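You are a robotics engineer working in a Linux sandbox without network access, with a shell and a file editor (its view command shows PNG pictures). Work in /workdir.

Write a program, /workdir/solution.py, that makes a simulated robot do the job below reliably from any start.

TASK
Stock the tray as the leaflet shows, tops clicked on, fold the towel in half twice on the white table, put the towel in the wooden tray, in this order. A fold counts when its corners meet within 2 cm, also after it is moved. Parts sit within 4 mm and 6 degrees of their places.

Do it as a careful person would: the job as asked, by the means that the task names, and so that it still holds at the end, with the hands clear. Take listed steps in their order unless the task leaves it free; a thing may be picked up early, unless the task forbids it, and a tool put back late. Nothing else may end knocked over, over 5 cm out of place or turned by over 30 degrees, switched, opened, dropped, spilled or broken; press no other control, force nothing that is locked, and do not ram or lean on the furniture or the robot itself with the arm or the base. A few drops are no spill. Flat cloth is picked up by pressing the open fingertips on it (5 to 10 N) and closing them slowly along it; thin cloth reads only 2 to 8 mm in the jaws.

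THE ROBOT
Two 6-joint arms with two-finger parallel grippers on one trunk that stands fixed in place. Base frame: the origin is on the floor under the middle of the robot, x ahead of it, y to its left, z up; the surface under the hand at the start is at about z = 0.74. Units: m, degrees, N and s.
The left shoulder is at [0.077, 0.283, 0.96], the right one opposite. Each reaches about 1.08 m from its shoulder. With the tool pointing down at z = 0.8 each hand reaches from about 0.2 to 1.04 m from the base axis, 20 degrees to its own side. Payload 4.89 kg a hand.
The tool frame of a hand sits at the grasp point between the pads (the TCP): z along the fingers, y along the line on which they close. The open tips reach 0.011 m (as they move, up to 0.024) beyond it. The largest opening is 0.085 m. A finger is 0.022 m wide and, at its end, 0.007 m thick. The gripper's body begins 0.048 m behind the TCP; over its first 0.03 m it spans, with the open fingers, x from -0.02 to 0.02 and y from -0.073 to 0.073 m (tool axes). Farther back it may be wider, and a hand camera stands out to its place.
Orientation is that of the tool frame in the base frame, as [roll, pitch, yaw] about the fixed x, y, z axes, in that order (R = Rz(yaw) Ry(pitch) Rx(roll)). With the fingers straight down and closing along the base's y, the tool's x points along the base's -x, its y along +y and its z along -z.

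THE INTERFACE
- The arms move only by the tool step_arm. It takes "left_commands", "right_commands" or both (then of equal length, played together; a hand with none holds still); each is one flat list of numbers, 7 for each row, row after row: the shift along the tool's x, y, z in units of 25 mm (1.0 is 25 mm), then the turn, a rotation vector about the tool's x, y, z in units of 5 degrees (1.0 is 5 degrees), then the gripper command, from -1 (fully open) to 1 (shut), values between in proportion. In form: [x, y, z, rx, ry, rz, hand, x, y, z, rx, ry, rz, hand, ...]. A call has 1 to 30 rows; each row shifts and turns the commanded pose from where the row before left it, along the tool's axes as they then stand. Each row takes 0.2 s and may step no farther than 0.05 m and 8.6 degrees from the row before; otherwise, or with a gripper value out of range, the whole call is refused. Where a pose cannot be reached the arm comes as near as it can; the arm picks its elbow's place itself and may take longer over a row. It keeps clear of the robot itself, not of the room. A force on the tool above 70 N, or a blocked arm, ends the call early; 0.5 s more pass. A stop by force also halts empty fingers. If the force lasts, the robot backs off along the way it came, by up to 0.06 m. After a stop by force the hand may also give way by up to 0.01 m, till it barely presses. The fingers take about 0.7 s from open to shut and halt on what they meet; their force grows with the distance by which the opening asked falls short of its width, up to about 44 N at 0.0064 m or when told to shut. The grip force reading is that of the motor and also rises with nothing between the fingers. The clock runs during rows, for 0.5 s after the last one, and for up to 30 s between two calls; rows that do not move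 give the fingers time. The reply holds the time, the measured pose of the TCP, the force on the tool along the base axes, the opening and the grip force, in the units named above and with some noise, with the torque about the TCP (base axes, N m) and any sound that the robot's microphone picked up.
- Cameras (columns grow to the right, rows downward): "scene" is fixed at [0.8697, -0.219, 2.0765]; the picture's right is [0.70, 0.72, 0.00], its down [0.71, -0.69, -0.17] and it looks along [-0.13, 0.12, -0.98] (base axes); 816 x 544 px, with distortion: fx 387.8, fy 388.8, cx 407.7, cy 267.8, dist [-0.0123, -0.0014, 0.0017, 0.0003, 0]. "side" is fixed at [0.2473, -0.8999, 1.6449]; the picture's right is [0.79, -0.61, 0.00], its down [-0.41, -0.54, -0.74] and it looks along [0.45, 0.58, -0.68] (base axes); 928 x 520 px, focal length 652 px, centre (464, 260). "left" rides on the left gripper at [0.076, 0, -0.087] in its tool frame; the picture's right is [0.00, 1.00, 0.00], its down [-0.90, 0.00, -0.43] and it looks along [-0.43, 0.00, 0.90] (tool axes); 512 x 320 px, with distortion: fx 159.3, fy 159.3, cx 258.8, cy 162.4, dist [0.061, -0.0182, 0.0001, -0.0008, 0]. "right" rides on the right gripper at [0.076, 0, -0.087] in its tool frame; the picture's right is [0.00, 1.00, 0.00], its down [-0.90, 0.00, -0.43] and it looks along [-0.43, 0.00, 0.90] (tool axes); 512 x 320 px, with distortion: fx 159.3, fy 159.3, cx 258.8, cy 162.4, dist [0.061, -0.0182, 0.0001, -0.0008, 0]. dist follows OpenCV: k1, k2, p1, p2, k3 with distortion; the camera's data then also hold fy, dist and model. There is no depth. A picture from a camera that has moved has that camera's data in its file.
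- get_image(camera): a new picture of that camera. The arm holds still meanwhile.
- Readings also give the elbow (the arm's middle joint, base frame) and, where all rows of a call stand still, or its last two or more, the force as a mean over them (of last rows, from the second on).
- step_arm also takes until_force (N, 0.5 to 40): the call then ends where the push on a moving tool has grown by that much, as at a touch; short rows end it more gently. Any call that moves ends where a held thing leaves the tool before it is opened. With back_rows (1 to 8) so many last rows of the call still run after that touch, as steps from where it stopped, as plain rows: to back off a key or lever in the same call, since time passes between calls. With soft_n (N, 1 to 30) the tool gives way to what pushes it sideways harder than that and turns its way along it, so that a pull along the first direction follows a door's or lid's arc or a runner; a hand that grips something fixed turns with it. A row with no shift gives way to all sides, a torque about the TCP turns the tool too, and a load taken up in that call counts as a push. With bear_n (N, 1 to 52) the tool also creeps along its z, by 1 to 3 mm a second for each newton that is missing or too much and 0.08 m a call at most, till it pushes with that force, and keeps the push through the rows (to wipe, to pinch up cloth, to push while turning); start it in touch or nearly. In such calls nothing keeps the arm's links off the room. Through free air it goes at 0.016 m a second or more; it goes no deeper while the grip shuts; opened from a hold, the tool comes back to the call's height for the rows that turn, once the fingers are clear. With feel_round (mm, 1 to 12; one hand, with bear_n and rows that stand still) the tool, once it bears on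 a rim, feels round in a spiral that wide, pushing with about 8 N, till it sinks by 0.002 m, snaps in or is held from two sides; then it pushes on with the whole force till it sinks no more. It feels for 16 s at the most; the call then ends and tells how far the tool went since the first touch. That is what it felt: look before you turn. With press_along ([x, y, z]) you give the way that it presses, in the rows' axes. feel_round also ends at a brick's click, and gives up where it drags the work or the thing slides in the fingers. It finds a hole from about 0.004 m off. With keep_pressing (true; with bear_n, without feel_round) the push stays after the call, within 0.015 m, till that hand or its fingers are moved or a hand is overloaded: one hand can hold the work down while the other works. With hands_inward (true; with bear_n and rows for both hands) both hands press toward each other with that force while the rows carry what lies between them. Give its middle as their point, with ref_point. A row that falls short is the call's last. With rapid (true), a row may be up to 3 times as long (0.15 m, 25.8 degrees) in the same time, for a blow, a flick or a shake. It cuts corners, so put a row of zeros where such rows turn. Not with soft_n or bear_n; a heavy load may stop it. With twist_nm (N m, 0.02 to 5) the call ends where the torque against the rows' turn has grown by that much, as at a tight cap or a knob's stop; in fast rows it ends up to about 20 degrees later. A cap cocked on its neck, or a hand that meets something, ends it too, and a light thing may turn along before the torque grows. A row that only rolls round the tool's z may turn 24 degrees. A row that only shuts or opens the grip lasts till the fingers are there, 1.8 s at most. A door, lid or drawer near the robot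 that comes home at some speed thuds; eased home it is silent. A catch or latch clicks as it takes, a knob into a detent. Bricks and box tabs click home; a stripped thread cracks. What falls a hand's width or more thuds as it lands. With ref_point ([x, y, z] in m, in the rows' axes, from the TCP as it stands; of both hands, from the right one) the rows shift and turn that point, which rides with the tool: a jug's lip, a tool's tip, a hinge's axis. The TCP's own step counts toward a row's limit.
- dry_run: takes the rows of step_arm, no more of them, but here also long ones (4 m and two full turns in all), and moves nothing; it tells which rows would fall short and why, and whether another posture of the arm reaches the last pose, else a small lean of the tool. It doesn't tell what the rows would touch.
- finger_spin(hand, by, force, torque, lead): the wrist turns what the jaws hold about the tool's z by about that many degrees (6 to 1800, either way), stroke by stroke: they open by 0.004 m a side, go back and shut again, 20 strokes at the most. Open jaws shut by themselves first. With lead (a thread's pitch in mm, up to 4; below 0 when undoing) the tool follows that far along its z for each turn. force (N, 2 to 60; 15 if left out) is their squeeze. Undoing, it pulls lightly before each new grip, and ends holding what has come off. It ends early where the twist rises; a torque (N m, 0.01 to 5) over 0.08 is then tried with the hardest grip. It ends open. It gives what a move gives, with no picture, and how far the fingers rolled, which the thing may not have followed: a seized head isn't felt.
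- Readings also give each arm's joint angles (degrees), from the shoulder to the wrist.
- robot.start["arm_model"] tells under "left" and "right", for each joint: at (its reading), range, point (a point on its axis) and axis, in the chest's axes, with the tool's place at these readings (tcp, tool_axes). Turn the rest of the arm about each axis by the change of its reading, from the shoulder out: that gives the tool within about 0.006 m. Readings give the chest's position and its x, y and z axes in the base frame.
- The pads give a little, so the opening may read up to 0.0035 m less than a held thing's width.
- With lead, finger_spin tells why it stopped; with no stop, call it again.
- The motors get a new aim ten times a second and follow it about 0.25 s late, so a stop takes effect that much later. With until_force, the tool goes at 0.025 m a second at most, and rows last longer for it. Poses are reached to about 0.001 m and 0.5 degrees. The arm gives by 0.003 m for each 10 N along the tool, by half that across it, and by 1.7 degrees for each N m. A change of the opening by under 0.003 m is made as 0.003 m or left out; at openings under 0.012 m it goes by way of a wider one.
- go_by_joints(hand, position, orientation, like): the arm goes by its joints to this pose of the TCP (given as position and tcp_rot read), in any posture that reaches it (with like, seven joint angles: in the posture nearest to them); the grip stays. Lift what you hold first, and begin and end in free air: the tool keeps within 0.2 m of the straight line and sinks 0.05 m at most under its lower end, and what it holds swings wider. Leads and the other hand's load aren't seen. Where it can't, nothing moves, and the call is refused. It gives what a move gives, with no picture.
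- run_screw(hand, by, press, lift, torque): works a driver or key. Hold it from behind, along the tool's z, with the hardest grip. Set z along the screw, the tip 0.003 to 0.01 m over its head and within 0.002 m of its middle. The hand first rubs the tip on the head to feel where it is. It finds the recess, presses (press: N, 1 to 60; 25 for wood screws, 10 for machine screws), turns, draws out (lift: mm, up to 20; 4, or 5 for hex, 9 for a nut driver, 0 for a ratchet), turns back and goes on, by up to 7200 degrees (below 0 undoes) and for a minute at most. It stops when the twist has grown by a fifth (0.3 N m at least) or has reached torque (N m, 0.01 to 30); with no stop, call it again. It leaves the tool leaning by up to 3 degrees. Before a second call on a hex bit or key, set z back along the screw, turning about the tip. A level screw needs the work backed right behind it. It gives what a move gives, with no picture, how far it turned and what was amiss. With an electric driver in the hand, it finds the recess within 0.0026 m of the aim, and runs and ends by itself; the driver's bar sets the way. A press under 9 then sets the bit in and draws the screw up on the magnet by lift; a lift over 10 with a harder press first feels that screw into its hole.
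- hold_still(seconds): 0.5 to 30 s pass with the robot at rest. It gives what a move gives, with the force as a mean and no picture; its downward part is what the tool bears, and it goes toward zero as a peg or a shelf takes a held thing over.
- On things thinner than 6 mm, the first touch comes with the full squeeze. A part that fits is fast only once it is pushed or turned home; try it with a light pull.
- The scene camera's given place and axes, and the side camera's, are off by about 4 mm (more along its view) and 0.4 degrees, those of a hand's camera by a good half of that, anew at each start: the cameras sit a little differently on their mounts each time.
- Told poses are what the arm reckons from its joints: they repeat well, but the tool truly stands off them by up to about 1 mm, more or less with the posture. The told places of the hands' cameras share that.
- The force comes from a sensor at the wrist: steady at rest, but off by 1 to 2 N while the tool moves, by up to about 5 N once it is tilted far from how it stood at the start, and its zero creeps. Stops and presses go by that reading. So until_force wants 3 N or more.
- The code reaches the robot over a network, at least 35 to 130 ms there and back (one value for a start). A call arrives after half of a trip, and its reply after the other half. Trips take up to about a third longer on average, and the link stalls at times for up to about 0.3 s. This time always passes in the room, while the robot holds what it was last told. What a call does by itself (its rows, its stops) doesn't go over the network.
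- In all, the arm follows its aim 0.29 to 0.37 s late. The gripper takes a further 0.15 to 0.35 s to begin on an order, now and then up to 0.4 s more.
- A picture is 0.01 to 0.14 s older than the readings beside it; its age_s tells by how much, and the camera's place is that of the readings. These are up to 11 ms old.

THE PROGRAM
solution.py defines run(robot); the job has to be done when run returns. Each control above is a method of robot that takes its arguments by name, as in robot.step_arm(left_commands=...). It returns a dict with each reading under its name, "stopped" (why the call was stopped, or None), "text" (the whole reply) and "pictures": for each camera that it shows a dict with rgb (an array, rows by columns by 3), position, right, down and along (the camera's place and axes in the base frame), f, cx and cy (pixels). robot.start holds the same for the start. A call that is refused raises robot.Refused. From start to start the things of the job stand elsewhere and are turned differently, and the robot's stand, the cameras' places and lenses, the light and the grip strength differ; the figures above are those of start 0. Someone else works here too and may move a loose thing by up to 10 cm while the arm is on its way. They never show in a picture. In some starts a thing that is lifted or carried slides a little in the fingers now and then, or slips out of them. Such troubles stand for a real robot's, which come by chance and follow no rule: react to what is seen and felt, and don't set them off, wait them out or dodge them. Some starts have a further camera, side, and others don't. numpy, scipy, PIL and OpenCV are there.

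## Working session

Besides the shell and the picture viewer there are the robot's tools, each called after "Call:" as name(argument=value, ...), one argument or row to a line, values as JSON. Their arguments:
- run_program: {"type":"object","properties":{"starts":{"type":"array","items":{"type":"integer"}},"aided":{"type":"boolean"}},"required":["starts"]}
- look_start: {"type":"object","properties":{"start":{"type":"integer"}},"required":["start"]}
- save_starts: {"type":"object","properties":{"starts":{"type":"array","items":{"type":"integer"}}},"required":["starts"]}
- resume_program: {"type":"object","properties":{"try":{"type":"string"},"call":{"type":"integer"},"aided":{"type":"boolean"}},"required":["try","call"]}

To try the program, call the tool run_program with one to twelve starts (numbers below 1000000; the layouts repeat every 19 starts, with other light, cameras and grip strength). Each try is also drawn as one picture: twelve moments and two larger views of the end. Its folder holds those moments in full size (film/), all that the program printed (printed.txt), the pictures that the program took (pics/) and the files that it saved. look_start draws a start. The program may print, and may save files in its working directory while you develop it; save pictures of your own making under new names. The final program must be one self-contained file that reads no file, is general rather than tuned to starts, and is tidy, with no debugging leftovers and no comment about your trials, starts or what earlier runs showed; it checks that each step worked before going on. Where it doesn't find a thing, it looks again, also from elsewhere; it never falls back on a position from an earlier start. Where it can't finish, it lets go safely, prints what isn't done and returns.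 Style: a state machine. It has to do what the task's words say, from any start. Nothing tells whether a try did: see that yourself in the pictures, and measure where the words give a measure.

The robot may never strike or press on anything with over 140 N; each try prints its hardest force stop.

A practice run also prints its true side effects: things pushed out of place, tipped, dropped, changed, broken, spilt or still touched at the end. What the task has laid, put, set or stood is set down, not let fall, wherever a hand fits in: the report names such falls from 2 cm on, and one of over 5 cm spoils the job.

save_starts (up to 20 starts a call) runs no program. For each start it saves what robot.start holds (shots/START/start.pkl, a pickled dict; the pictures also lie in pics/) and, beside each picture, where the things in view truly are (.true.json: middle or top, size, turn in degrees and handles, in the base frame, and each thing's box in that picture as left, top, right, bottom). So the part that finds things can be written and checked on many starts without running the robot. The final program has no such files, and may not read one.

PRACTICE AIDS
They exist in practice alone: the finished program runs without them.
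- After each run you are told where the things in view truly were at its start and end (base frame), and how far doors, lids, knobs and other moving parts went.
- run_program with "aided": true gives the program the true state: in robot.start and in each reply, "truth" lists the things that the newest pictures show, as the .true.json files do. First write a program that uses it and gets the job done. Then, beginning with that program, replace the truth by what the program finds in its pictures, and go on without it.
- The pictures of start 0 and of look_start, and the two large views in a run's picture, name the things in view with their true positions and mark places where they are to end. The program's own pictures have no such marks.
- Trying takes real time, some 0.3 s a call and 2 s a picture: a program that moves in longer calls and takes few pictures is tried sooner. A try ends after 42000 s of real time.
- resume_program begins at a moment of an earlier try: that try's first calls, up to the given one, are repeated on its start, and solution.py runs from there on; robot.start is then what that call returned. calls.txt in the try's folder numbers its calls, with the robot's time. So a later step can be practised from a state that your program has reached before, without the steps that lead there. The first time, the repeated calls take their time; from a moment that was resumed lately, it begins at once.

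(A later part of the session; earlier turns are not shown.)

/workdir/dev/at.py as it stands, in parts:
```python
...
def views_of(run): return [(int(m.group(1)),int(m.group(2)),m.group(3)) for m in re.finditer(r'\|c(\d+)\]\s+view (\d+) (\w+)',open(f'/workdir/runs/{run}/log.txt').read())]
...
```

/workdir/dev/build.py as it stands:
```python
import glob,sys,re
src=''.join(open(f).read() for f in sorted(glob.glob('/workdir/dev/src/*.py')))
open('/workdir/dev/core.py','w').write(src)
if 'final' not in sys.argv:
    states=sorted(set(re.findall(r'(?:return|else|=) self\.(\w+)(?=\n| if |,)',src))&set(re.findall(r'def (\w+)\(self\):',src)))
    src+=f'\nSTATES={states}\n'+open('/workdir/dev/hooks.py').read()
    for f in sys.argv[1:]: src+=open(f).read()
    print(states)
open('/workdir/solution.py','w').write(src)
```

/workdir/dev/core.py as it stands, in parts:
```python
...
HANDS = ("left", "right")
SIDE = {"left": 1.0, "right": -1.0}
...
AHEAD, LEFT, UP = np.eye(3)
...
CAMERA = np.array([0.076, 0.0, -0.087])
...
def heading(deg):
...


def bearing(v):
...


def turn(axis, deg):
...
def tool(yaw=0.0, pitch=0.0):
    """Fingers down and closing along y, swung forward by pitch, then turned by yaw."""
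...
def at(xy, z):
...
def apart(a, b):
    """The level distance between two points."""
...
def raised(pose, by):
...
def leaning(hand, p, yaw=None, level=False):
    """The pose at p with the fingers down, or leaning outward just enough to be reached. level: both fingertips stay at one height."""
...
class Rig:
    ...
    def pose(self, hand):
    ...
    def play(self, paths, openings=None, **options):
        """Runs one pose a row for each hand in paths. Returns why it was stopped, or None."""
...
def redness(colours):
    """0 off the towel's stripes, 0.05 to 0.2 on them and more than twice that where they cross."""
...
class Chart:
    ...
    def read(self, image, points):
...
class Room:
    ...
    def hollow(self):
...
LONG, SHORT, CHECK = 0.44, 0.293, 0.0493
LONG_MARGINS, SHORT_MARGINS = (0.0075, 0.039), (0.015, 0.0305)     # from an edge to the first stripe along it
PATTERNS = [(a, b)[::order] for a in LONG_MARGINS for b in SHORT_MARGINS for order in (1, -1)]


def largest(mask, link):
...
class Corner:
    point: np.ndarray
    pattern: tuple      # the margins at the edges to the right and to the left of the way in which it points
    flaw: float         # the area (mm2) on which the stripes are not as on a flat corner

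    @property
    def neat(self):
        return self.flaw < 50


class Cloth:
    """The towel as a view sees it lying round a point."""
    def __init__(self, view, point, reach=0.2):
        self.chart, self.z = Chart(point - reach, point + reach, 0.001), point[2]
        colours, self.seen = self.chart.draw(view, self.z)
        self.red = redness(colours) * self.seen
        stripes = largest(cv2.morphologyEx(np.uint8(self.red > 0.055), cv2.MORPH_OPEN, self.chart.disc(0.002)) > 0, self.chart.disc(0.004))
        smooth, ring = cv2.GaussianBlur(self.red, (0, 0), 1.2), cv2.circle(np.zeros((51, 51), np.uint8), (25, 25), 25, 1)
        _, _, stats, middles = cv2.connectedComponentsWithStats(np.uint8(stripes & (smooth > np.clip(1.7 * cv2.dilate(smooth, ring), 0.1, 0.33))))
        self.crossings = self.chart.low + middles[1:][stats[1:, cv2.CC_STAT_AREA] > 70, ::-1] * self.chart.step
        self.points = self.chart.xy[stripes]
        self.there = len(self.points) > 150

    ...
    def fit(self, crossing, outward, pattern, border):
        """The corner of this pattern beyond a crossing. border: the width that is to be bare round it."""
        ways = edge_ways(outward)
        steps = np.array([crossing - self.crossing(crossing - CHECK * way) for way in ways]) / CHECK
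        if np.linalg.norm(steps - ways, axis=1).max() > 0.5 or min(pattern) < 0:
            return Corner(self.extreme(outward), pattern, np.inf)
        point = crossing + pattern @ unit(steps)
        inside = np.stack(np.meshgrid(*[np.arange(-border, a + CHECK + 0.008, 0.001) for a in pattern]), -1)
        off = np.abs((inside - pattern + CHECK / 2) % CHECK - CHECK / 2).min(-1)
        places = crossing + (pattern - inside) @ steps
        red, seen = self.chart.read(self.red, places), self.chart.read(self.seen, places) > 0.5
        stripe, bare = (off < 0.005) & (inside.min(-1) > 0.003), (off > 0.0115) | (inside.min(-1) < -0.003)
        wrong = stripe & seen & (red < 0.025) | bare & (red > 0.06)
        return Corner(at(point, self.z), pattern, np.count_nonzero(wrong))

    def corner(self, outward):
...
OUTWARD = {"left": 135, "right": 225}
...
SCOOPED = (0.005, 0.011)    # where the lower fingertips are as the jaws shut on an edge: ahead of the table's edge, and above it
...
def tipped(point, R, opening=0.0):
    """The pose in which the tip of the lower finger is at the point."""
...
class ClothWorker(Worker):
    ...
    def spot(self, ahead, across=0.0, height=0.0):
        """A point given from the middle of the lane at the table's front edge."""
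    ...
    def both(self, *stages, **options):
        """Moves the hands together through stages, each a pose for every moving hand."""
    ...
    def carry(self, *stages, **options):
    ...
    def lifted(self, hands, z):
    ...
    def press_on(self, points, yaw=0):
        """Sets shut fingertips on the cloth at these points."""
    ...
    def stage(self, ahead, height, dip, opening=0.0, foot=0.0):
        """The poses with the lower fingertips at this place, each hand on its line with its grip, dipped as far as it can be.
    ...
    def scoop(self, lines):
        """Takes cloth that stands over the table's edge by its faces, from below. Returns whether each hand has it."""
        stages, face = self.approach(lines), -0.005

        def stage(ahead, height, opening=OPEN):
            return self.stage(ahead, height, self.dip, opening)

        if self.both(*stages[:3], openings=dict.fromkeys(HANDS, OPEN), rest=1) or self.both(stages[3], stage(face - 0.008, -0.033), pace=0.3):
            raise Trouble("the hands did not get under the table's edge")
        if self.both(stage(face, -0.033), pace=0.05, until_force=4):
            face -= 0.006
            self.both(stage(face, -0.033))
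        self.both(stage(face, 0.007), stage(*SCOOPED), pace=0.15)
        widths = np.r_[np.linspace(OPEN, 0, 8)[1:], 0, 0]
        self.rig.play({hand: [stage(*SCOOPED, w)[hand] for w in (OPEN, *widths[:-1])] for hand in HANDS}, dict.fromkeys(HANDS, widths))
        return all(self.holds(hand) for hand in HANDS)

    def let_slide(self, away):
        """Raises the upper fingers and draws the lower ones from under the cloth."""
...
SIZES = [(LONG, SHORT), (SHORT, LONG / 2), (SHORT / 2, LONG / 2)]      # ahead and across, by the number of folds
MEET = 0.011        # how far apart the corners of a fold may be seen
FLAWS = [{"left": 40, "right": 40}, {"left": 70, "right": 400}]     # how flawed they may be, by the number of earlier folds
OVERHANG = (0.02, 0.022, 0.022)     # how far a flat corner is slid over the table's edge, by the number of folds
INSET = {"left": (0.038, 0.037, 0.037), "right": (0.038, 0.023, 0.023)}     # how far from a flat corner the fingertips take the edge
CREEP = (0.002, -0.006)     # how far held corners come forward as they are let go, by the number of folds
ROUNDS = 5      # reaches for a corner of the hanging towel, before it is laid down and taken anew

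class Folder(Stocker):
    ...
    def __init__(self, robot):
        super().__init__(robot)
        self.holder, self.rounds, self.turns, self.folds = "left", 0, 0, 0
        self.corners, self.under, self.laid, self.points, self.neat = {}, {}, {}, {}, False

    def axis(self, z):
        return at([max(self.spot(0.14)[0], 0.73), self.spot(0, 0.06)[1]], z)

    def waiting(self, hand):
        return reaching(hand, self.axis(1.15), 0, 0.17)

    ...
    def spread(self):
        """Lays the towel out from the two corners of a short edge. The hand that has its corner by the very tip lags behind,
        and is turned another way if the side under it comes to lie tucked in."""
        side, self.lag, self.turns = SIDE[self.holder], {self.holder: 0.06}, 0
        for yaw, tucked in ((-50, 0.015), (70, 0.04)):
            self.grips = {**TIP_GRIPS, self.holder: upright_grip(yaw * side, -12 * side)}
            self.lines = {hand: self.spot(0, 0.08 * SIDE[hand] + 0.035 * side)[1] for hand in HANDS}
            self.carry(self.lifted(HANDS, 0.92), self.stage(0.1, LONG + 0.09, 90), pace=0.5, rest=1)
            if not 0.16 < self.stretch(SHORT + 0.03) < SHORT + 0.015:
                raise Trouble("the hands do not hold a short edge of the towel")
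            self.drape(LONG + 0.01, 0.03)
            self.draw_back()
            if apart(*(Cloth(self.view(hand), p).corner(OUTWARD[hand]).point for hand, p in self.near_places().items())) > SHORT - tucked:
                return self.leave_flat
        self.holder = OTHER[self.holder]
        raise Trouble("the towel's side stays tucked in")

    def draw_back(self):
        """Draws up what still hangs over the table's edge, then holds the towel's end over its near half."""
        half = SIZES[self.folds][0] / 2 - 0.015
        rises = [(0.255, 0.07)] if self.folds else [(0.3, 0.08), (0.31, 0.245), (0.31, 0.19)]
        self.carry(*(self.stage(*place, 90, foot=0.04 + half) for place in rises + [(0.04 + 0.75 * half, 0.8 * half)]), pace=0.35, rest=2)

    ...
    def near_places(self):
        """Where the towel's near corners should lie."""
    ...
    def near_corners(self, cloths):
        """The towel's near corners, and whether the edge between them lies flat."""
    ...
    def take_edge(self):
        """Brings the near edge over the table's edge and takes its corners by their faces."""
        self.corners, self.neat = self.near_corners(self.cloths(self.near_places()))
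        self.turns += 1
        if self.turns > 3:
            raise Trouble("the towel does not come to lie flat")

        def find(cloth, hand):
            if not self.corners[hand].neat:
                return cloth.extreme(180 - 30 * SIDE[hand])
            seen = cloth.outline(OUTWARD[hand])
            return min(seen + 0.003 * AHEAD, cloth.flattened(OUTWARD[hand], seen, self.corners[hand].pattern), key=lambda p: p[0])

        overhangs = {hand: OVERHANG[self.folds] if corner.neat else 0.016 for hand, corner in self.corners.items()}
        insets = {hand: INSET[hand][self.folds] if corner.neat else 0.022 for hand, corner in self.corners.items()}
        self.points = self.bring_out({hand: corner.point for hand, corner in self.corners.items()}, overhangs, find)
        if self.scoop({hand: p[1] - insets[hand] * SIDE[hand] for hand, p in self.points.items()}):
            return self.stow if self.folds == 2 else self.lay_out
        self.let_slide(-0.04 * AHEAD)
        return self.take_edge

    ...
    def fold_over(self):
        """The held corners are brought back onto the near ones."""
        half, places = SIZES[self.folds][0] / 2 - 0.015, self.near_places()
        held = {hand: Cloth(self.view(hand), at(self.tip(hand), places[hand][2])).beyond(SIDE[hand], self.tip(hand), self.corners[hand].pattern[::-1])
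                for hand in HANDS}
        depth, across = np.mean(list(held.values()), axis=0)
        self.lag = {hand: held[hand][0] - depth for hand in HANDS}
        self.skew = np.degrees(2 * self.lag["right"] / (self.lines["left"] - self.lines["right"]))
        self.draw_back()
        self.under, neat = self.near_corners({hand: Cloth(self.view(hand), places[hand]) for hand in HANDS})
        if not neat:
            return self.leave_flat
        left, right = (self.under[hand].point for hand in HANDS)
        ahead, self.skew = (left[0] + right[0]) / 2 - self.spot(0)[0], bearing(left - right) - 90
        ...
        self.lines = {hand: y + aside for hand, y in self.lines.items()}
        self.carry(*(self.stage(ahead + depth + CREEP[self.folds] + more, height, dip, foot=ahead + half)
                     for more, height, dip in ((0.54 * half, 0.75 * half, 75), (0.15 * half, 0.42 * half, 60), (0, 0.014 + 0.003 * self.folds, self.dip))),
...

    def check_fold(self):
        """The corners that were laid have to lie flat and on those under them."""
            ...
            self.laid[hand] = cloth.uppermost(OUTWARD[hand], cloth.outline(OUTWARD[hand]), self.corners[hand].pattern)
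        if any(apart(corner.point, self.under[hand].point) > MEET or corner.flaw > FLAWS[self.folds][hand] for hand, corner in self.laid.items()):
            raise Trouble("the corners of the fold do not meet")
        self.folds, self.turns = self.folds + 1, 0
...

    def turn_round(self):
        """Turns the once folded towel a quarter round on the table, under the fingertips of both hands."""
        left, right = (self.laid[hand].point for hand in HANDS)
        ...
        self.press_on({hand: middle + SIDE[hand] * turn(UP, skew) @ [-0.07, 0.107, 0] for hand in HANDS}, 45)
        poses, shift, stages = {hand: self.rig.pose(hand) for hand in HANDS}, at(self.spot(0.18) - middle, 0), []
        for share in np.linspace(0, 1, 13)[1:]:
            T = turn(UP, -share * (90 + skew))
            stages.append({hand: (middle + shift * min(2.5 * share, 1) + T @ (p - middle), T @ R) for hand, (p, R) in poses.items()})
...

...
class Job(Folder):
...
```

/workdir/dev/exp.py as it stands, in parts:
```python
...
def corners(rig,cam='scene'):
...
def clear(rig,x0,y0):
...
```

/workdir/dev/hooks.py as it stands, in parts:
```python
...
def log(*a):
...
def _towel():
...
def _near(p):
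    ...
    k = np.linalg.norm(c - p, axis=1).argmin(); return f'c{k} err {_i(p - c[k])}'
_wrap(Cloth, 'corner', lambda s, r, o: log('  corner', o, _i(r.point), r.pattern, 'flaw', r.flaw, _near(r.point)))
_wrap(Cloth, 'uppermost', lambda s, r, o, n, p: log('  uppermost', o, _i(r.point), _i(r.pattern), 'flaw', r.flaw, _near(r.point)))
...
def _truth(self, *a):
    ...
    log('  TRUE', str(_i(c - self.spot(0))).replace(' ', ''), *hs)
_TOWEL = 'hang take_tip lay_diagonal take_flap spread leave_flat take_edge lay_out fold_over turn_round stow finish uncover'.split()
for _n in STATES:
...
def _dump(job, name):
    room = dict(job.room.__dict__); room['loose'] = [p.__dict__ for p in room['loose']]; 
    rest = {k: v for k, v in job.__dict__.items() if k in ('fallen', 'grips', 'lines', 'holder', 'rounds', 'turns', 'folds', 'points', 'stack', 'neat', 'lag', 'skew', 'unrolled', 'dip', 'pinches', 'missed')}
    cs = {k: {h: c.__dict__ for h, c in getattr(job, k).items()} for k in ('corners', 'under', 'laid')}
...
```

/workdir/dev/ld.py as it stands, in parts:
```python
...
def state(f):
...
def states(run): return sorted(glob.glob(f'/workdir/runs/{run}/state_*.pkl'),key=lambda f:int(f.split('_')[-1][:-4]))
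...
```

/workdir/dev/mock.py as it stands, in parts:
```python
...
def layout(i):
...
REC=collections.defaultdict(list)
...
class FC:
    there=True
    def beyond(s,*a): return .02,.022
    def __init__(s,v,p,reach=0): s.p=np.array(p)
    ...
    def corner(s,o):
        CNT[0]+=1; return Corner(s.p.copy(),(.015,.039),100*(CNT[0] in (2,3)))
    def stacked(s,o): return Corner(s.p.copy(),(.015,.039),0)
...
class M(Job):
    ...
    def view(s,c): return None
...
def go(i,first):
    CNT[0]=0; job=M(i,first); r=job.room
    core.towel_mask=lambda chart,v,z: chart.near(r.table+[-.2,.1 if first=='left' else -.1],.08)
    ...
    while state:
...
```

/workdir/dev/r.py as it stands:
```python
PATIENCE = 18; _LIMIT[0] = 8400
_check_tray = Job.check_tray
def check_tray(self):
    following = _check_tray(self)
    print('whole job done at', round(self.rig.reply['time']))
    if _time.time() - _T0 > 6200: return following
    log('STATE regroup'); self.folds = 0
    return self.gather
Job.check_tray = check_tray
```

```bash
cd /workdir; cat > /tmp/e1.py <<'E'
import sys; sys.path.insert(0,'dev'); from ed import *
sub('f_cloth','''for order in (1, -1)]
''','''for order in (1, -1)]
LIMP = [set(margins) for margins in zip(LONG_MARGINS, SHORT_MARGINS)]     # the margins at the two corners that curl easily
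''')
sub('f_cloth','''not as on a flat corner
''','''not as on a flat corner
    curl: float = 0.0   # the contrast (per m) of any edge that runs aslant over it
''')
sub('f_cloth','''        self.red = redness(colours) * self.seen
''','''        self.red, self.light = redness(colours) * self.seen, np.log(colours[..., 0] + 0.05)
''')
sub('f_cloth','''        return Corner(at(point, self.z), pattern, np.count_nonzero(wrong))
''','''        return Corner(at(point, self.z), pattern, np.count_nonzero(wrong), self.curl(point, steps))

    def curl(self, point, ways):
        inside = np.stack(np.meshgrid(*[np.arange(-0.003, 0.042, 0.001)] * 2), -1)
        light = cv2.GaussianBlur(self.chart.read(self.light, point - inside @ ways), (0, 0), 1.3)
        aslant = np.sqrt(np.maximum(np.prod(np.gradient(light, 0.001), axis=0), 0))[:5:-1, 6:]
        return max(np.median(np.diagonal(aslant, k - len(aslant))) for k in range(8, 34))
''')
sub('g_clothworker','''        self.both(stage(face, 0.007), stage(*SCOOPED), pace=0.15)''','''        self.both(stage(face, -0.02), stage(face - 0.007, -0.008), stage(face, 0.007), stage(*SCOOPED), pace=0.15)''')
sub('i_towel','''FLAWS = [{"left": 40, "right": 40}, {"left": 70, "right": 400}]     # how flawed they may be, by the number of earlier folds
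OVERHANG = (0.02, 0.022, 0.022)     # how far a flat corner is slid over the table's edge, by the number of folds
INSET = {"left": (0.038, 0.037, 0.037), "right": (0.038, 0.023, 0.023)}     # how far from a flat corner the fingertips take the edge
CREEP = (0.002, -0.006)     # how far held corners come forward as they are let go, by the number of folds
''','''CURLED = 20         # from what curl on a corner stands up
OVERHANG = (0.019, 0.022, 0.022)    # how far a flat corner is slid over the table's edge, by the number of folds
SLACK = (0.03, 0.0)         # how far under their taut way the corners are carried over, by the number of folds
CREEP = (0.002, -0.006)     # how far held corners come forward as they are let go, by the number of folds
''')
sub('i_towel','''        self.corners, self.under, self.laid, self.points, self.neat = {}, {}, {}, {}, False
''','''        self.corners, self.under, self.laid, self.points, self.neat = {}, {}, {}, {}, False
        self.open_side = "left"

    def creased(self, hand):
        """Whether the first fold, and not a corner of the towel, lies on this hand's side."""
        return self.folds > 0 and hand != self.open_side
''')
sub('i_towel','''    def draw_back(self):''','''    def draw_back(self, slack=0.0):''')
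sub('i_towel','''(0.31, 0.19)]
        self.carry(*(self.stage(*place, 90, foot=0.04 + half) for place in rises + [(0.04 + 0.75 * half, 0.8 * half)]), pace=0.35, rest=2)''','''(0.31, 0.19 - 1.5 * slack)]
        over = 0.04 + 0.75 * half + slack / 2, 0.8 * half - slack
        self.carry(*(self.stage(*place, 90, foot=0.04 + half) for place in rises + [over]), pace=0.35, rest=2)''')
sub('i_towel','''        insets = {hand: INSET[hand][self.folds] if corner.neat else 0.022 for hand, corner in self.corners.items()}''','''        insets = {hand: 0.0375 if corner.neat and not self.creased(hand) else 0.0225 for hand, corner in self.corners.items()}''')
sub('i_towel','''        half, places = SIZES[self.folds][0] / 2 - 0.015, self.near_places()
''','''        half, slack, places = SIZES[self.folds][0] / 2 - 0.015, SLACK[self.folds], self.near_places()
''')
sub('i_towel','''        self.draw_back()
        self.under, neat = self.near_corners({hand: Cloth(self.view(hand), places[hand]) for hand in HANDS})
        if not neat:
''','''        self.draw_back(slack)
        self.under, neat = self.near_corners({hand: Cloth(self.view(hand), places[hand]) for hand in HANDS})
        if not neat or self.turns < 3 and any(corner.curl > CURLED for corner in self.under.values()):
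''')
cut('i_towel','''        self.carry(*(self.stage(ahead + depth + CREEP''','''    def check_fold''','''        way = (0.54 * half, 0.75 * half - slack, 75), (0.15 * half, 0.42 * half - slack, 60), (0, 0.014 + 0.003 * self.folds, self.dip)
        self.carry(*(self.stage(ahead + depth + CREEP[self.folds] + more, height, dip, foot=ahead + half) for more, height, dip in way),
                   pace=0.3, rest=1)
        self.let_slide(-0.052 * AHEAD)
        return self.check_fold if self.folds else self.smooth

    def smooth(self):
        """Shut fingertips stroke outward just over the corners, which lays back any that is curled."""
        def stroke(inside, height):
            return {hand: tipped(corner.point - inside * heading(OUTWARD[hand] + self.skew) + height * UP, tool(-OUTWARD[hand]))
                    for hand, corner in self.under.items()}

        self.both(self.lifted(HANDS, 0.84), stroke(0.05, 0.07), stroke(0.05, 0.02), openings=dict.fromkeys(HANDS, 0.0), rest=1)
        self.both(stroke(0.05, 0.0045), stroke(0.003, 0.0045), pace=0.15, rest=1)
        return self.check_fold

''')
sub('i_towel','''        if any(apart(corner.point, self.under[hand].point) > MEET or corner.flaw > FLAWS[self.folds][hand] for hand, corner in self.laid.items()):
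''','''        if any(apart(corner.point, self.under[hand].point) > MEET or corner.flaw > (400 if self.creased(hand) else 70)
               for hand, corner in self.laid.items()):
''')
cut('i_towel','''        """Turns the once folded towel''','''        poses, shift, stages''','''        """Turns the once folded towel a quarter round under the fingertips of both hands, so that no limp corner will end on top."""
        left, right = (self.laid[hand].point for hand in HANDS)
        self.open_side = "right" if set(self.laid["right"].pattern) in LIMP else "left"
        skew, way = bearing(left - right) - 90, SIDE[self.open_side]
        middle = (left + right) / 2 + LONG / 4 * heading(skew)
        self.press_on({hand: middle + SIDE[hand] * turn(UP, skew) @ [-0.07 * way, 0.107, 0] for hand in HANDS}, 45 * way)
''')
sub('i_towel','-share * (90 + skew)','-share * (90 * way + skew)')
E
python /tmp/e1.py
python - <<'E'
s=open('dev/hooks.py').read()
s=s.replace("'flaw', r.flaw, _near(r.point)))","'flaw', r.flaw, _near(r.point), 'curl', round(float(r.curl))))")
s=s.replace("'pinches', 'missed')","'pinches', 'missed', 'open_side')").replace("lay_out fold_over turn_round stow finish","lay_out fold_over smooth check_fold turn_round stow finish")
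open('dev/hooks.py','w').write(s)
s=open('dev/mock.py').read()
s=s.replace("return Corner(s.p.copy(),(.015,.039),100*","return Corner(s.p.copy(),PAT[0],100*").replace("CNT=[0]\n","CNT=[0]; PAT=[0]\n").replace("CNT[0]=0; job","CNT[0]=0; PAT[0]=(.015,.039) if first=='left' else (.0305,.039); job").replace("return .02,.022","return .033,.03*a[0]")
open('dev/mock.py','w').write(s)
E
python dev/build.py dev/r.py; python dev/mock.py | grep -E "time|smooth|turn_round|fold|take_edge|left|right|ROW"
```

```text
['calibrate', 'check', 'check_fold', 'check_tray', 'choose', 'drag', 'fetch', 'finish', 'fit', 'fold_over', 'gather', 'hand_over', 'hang', 'lay_diagonal', 'lay_out', 'leave_flat', 'make_room', 'overview', 'pick', 'recover', 'regroup', 'smooth', 'spread', 'stocked', 'stow', 'survey', 'swap', 'take_edge', 'take_flap', 'take_tip', 'turn_over', 'turn_round', 'uncover']
time 276.3000000000002
take_edge    l sh -6@8    el 15@7   157@8   nod 78@7   243@8   j5 74@8   106@1   roll -71@3    91@1    d 275@8   things 93@0    table 22@0    arms 60@3    step 34@8
take_edge    r sh 1@0     el 10@7   151@3   nod 79@7   234@3   j5 75@0   115@8   roll -81@18   79@16   d 309@3   things 49@3    table 22@0    arms 60@3    step 27@3
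fold_over    l sh 12@8    el 38@7   157@8   nod 92@18  235@8   j5 77@8   108@1   roll 66@3     93@1    d 274@8   things 82@1    table 24@1    arms 108@8   step 8@1
fold_over    r sh 16@0    el 34@1   150@0   nod 92@16  226@0   j5 75@0   114@8   roll -86@18   -53@8   d 315@0   things 10@7    table 24@1    arms 108@8   step 7@0
smooth       l sh 8@8     el 94@7   155@0   nod 128@7  218@0   j5 77@8   108@1   roll 70@3     132@1   d 289@0   things 122@0   table 40@0    arms 98@0    step 15@0
smooth       r sh 12@0    el 89@1   151@0   nod 126@1  214@0   j5 80@18  114@8   roll -123@18  -53@8   d 315@0   things 79@3    table 40@0    arms 98@0    step 13@0
check_fold   l sh -2@8    el 85@7   158@8   nod 113@7  219@8   j5 80@3   104@1   roll -17@3    132@1   d 274@8   things 105@3   table 85@1    arms 114@7   step 17@8
check_fold   r sh 5@0     el 82@1   148@3   nod 112@1  211@3   j5 85@18  103@1   roll -123@18  25@16   d 333@3   things 89@3    table 85@1    arms 114@7   step 12@3
turn_round   l sh 2@8     el 29@7   139@8   nod 95@7   172@8   j5 91@3   102@0   roll -71@3    44@1    d 411@8   things 76@7    table 25@0    arms 165@7   step 9@0
turn_round   r sh 8@0     el 21@7   131@0   nod 91@7   169@0   j5 78@0   89@0    roll -37@18   79@16   d 459@0   things 52@0    table 25@0    arms 165@7   step 9@0
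```

```bash
cd /workdir; cat > /tmp/m.py <<'E'
import sys; sys.path.insert(0,'/workdir/dev')
from mock import *
for sl in (0,.03):
    core.SLACK=(sl,0); 
    out=[]
    for i in range(19):
        REC.clear(); go(i,'left'); out.append([round(min(r[7] for r in REC[s,'right'])) for s in ('lay_out','fold_over')])
    print(sl,out)
r=layout(7); print(r.__dict__['table'],r.leaflet if hasattr(r,'leaflet') else r.__dict__.keys())
E
python /tmp/m.py
```

```text
0 [[9, 10], [9, 10], [9, 10], [9, 10], [9, 10], [9, 10], [9, 10], [9, 10], [38, 39], [9, 10], [9, 10], [9, 10], [9, 10], [9, 10], [9, 10], [9, 10], [38, 39], [38, 39], [9, 10]]
0.03 [[9, 10], [9, 10], [9, 10], [9, 10], [9, 10], [9, 10], [9, 10], [9, 10], [38, 39], [9, 10], [9, 10], [9, 10], [9, 10], [9, 10], [9, 10], [9, 10], [38, 39], [38, 39], [9, 10]]
[ 0.934 -0.07 ] [ 1.057 -0.175  0.   ]
```

```bash
cd /workdir; cat > dev/r.py <<'E'
PATIENCE = 18; _LIMIT[0] = 8400; CURLED = 999
_check_tray, _smooth, _check_fold = Job.check_tray, Job.smooth, Job.check_fold
def _glances(self, hand, p, z):
    for dx, dy in ((0, -.12), (0, 0), (0, .12), (.1, 0)):
        if dx and z > .795: dx, z = .06, .81
        self.both(self.lifted([hand], z), {hand: leaning(hand, at(p + [CAMERA[0] + dx, dy, 0], z), 0)}, openings={hand: .06}, rest=2)
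        self.view(hand); log('  GLANCE', dx, dy, self.rig.robot.n, self.open_side)
def check_tray(self):
    try: following = _check_tray(self)
    finally:
        self.both({'right': leaning('right', at(self.room.hollow(), .85), 0)})
        _glances(self, 'right', self.room.hollow() + [-.07, .1 * SIDE[self.open_side], 0], .80); _truth(self)
    print('whole job done at', round(self.rig.reply['time']))
    if _time.time() - _T0 > 6800: return following
    log('STATE regroup'); self.folds = 0
    return self.gather
def smooth(self):
    self.both(self.lifted(HANDS, .84), rest=2); log('  BEFORE'); _truth(self)
    following = _smooth(self)
    low = {h: self.rig.pose(h) for h in HANDS}
    self.both({h: raised(p, .04) for h, p in low.items()}, rest=3); log('  STROKED'); _truth(self)
    c = _towel()
    if c is not None and c[:, 2].max() > .7475:
        low = {h: (p - .009 * heading(OUTWARD[h]), R) for h, (p, R) in low.items()}
        self.both({h: raised(p, .02) for h, p in low.items()}, low, pace=.2)
        self.rig.play({h: [self.rig.pose(h)] * 12 for h in HANDS}, bear_n=12)
        self.both({h: raised(p, .04) for h, p in low.items()}, rest=3); log('  PRESSED'); _truth(self)
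    return following
Job.check_tray, Job.smooth = check_tray, smooth
E
python dev/build.py dev/r.py >/dev/null; python -c "import solution"
```

```text
(no output)
```

```bash
cd /workdir; python - <<'E'
import sys; sys.path.insert(0,'/workdir/dev')
from ld import *
from at import views_of
for run,c,o in (('028_start61',751,225),('028_start57',405,225),('028_start58',399,225)):
    J=state(states(run)[-1]); ks=[n for cc,n,cam in views_of(run) if cc>c and cam=='right'][1]
    print(Cloth(view(run,ks),J.spot(.03,-.146,.001)).corner(o))
E
```

```text
Corner(point=array([ 0.50309915, -0.08668846,  0.741     ]), pattern=(0.0305, 0.039), flaw=np.int64(0), curl=np.float32(55.962067))
Corner(point=array([ 0.45025561, -0.14202076,  0.741     ]), pattern=(0.0305, 0.0075), flaw=np.int64(0), curl=np.float32(7.732909))
Corner(point=array([ 0.6064658 , -0.04061817,  0.741     ]), pattern=(0.015, 0.0075), flaw=np.int64(0), curl=np.float32(4.172356))
```

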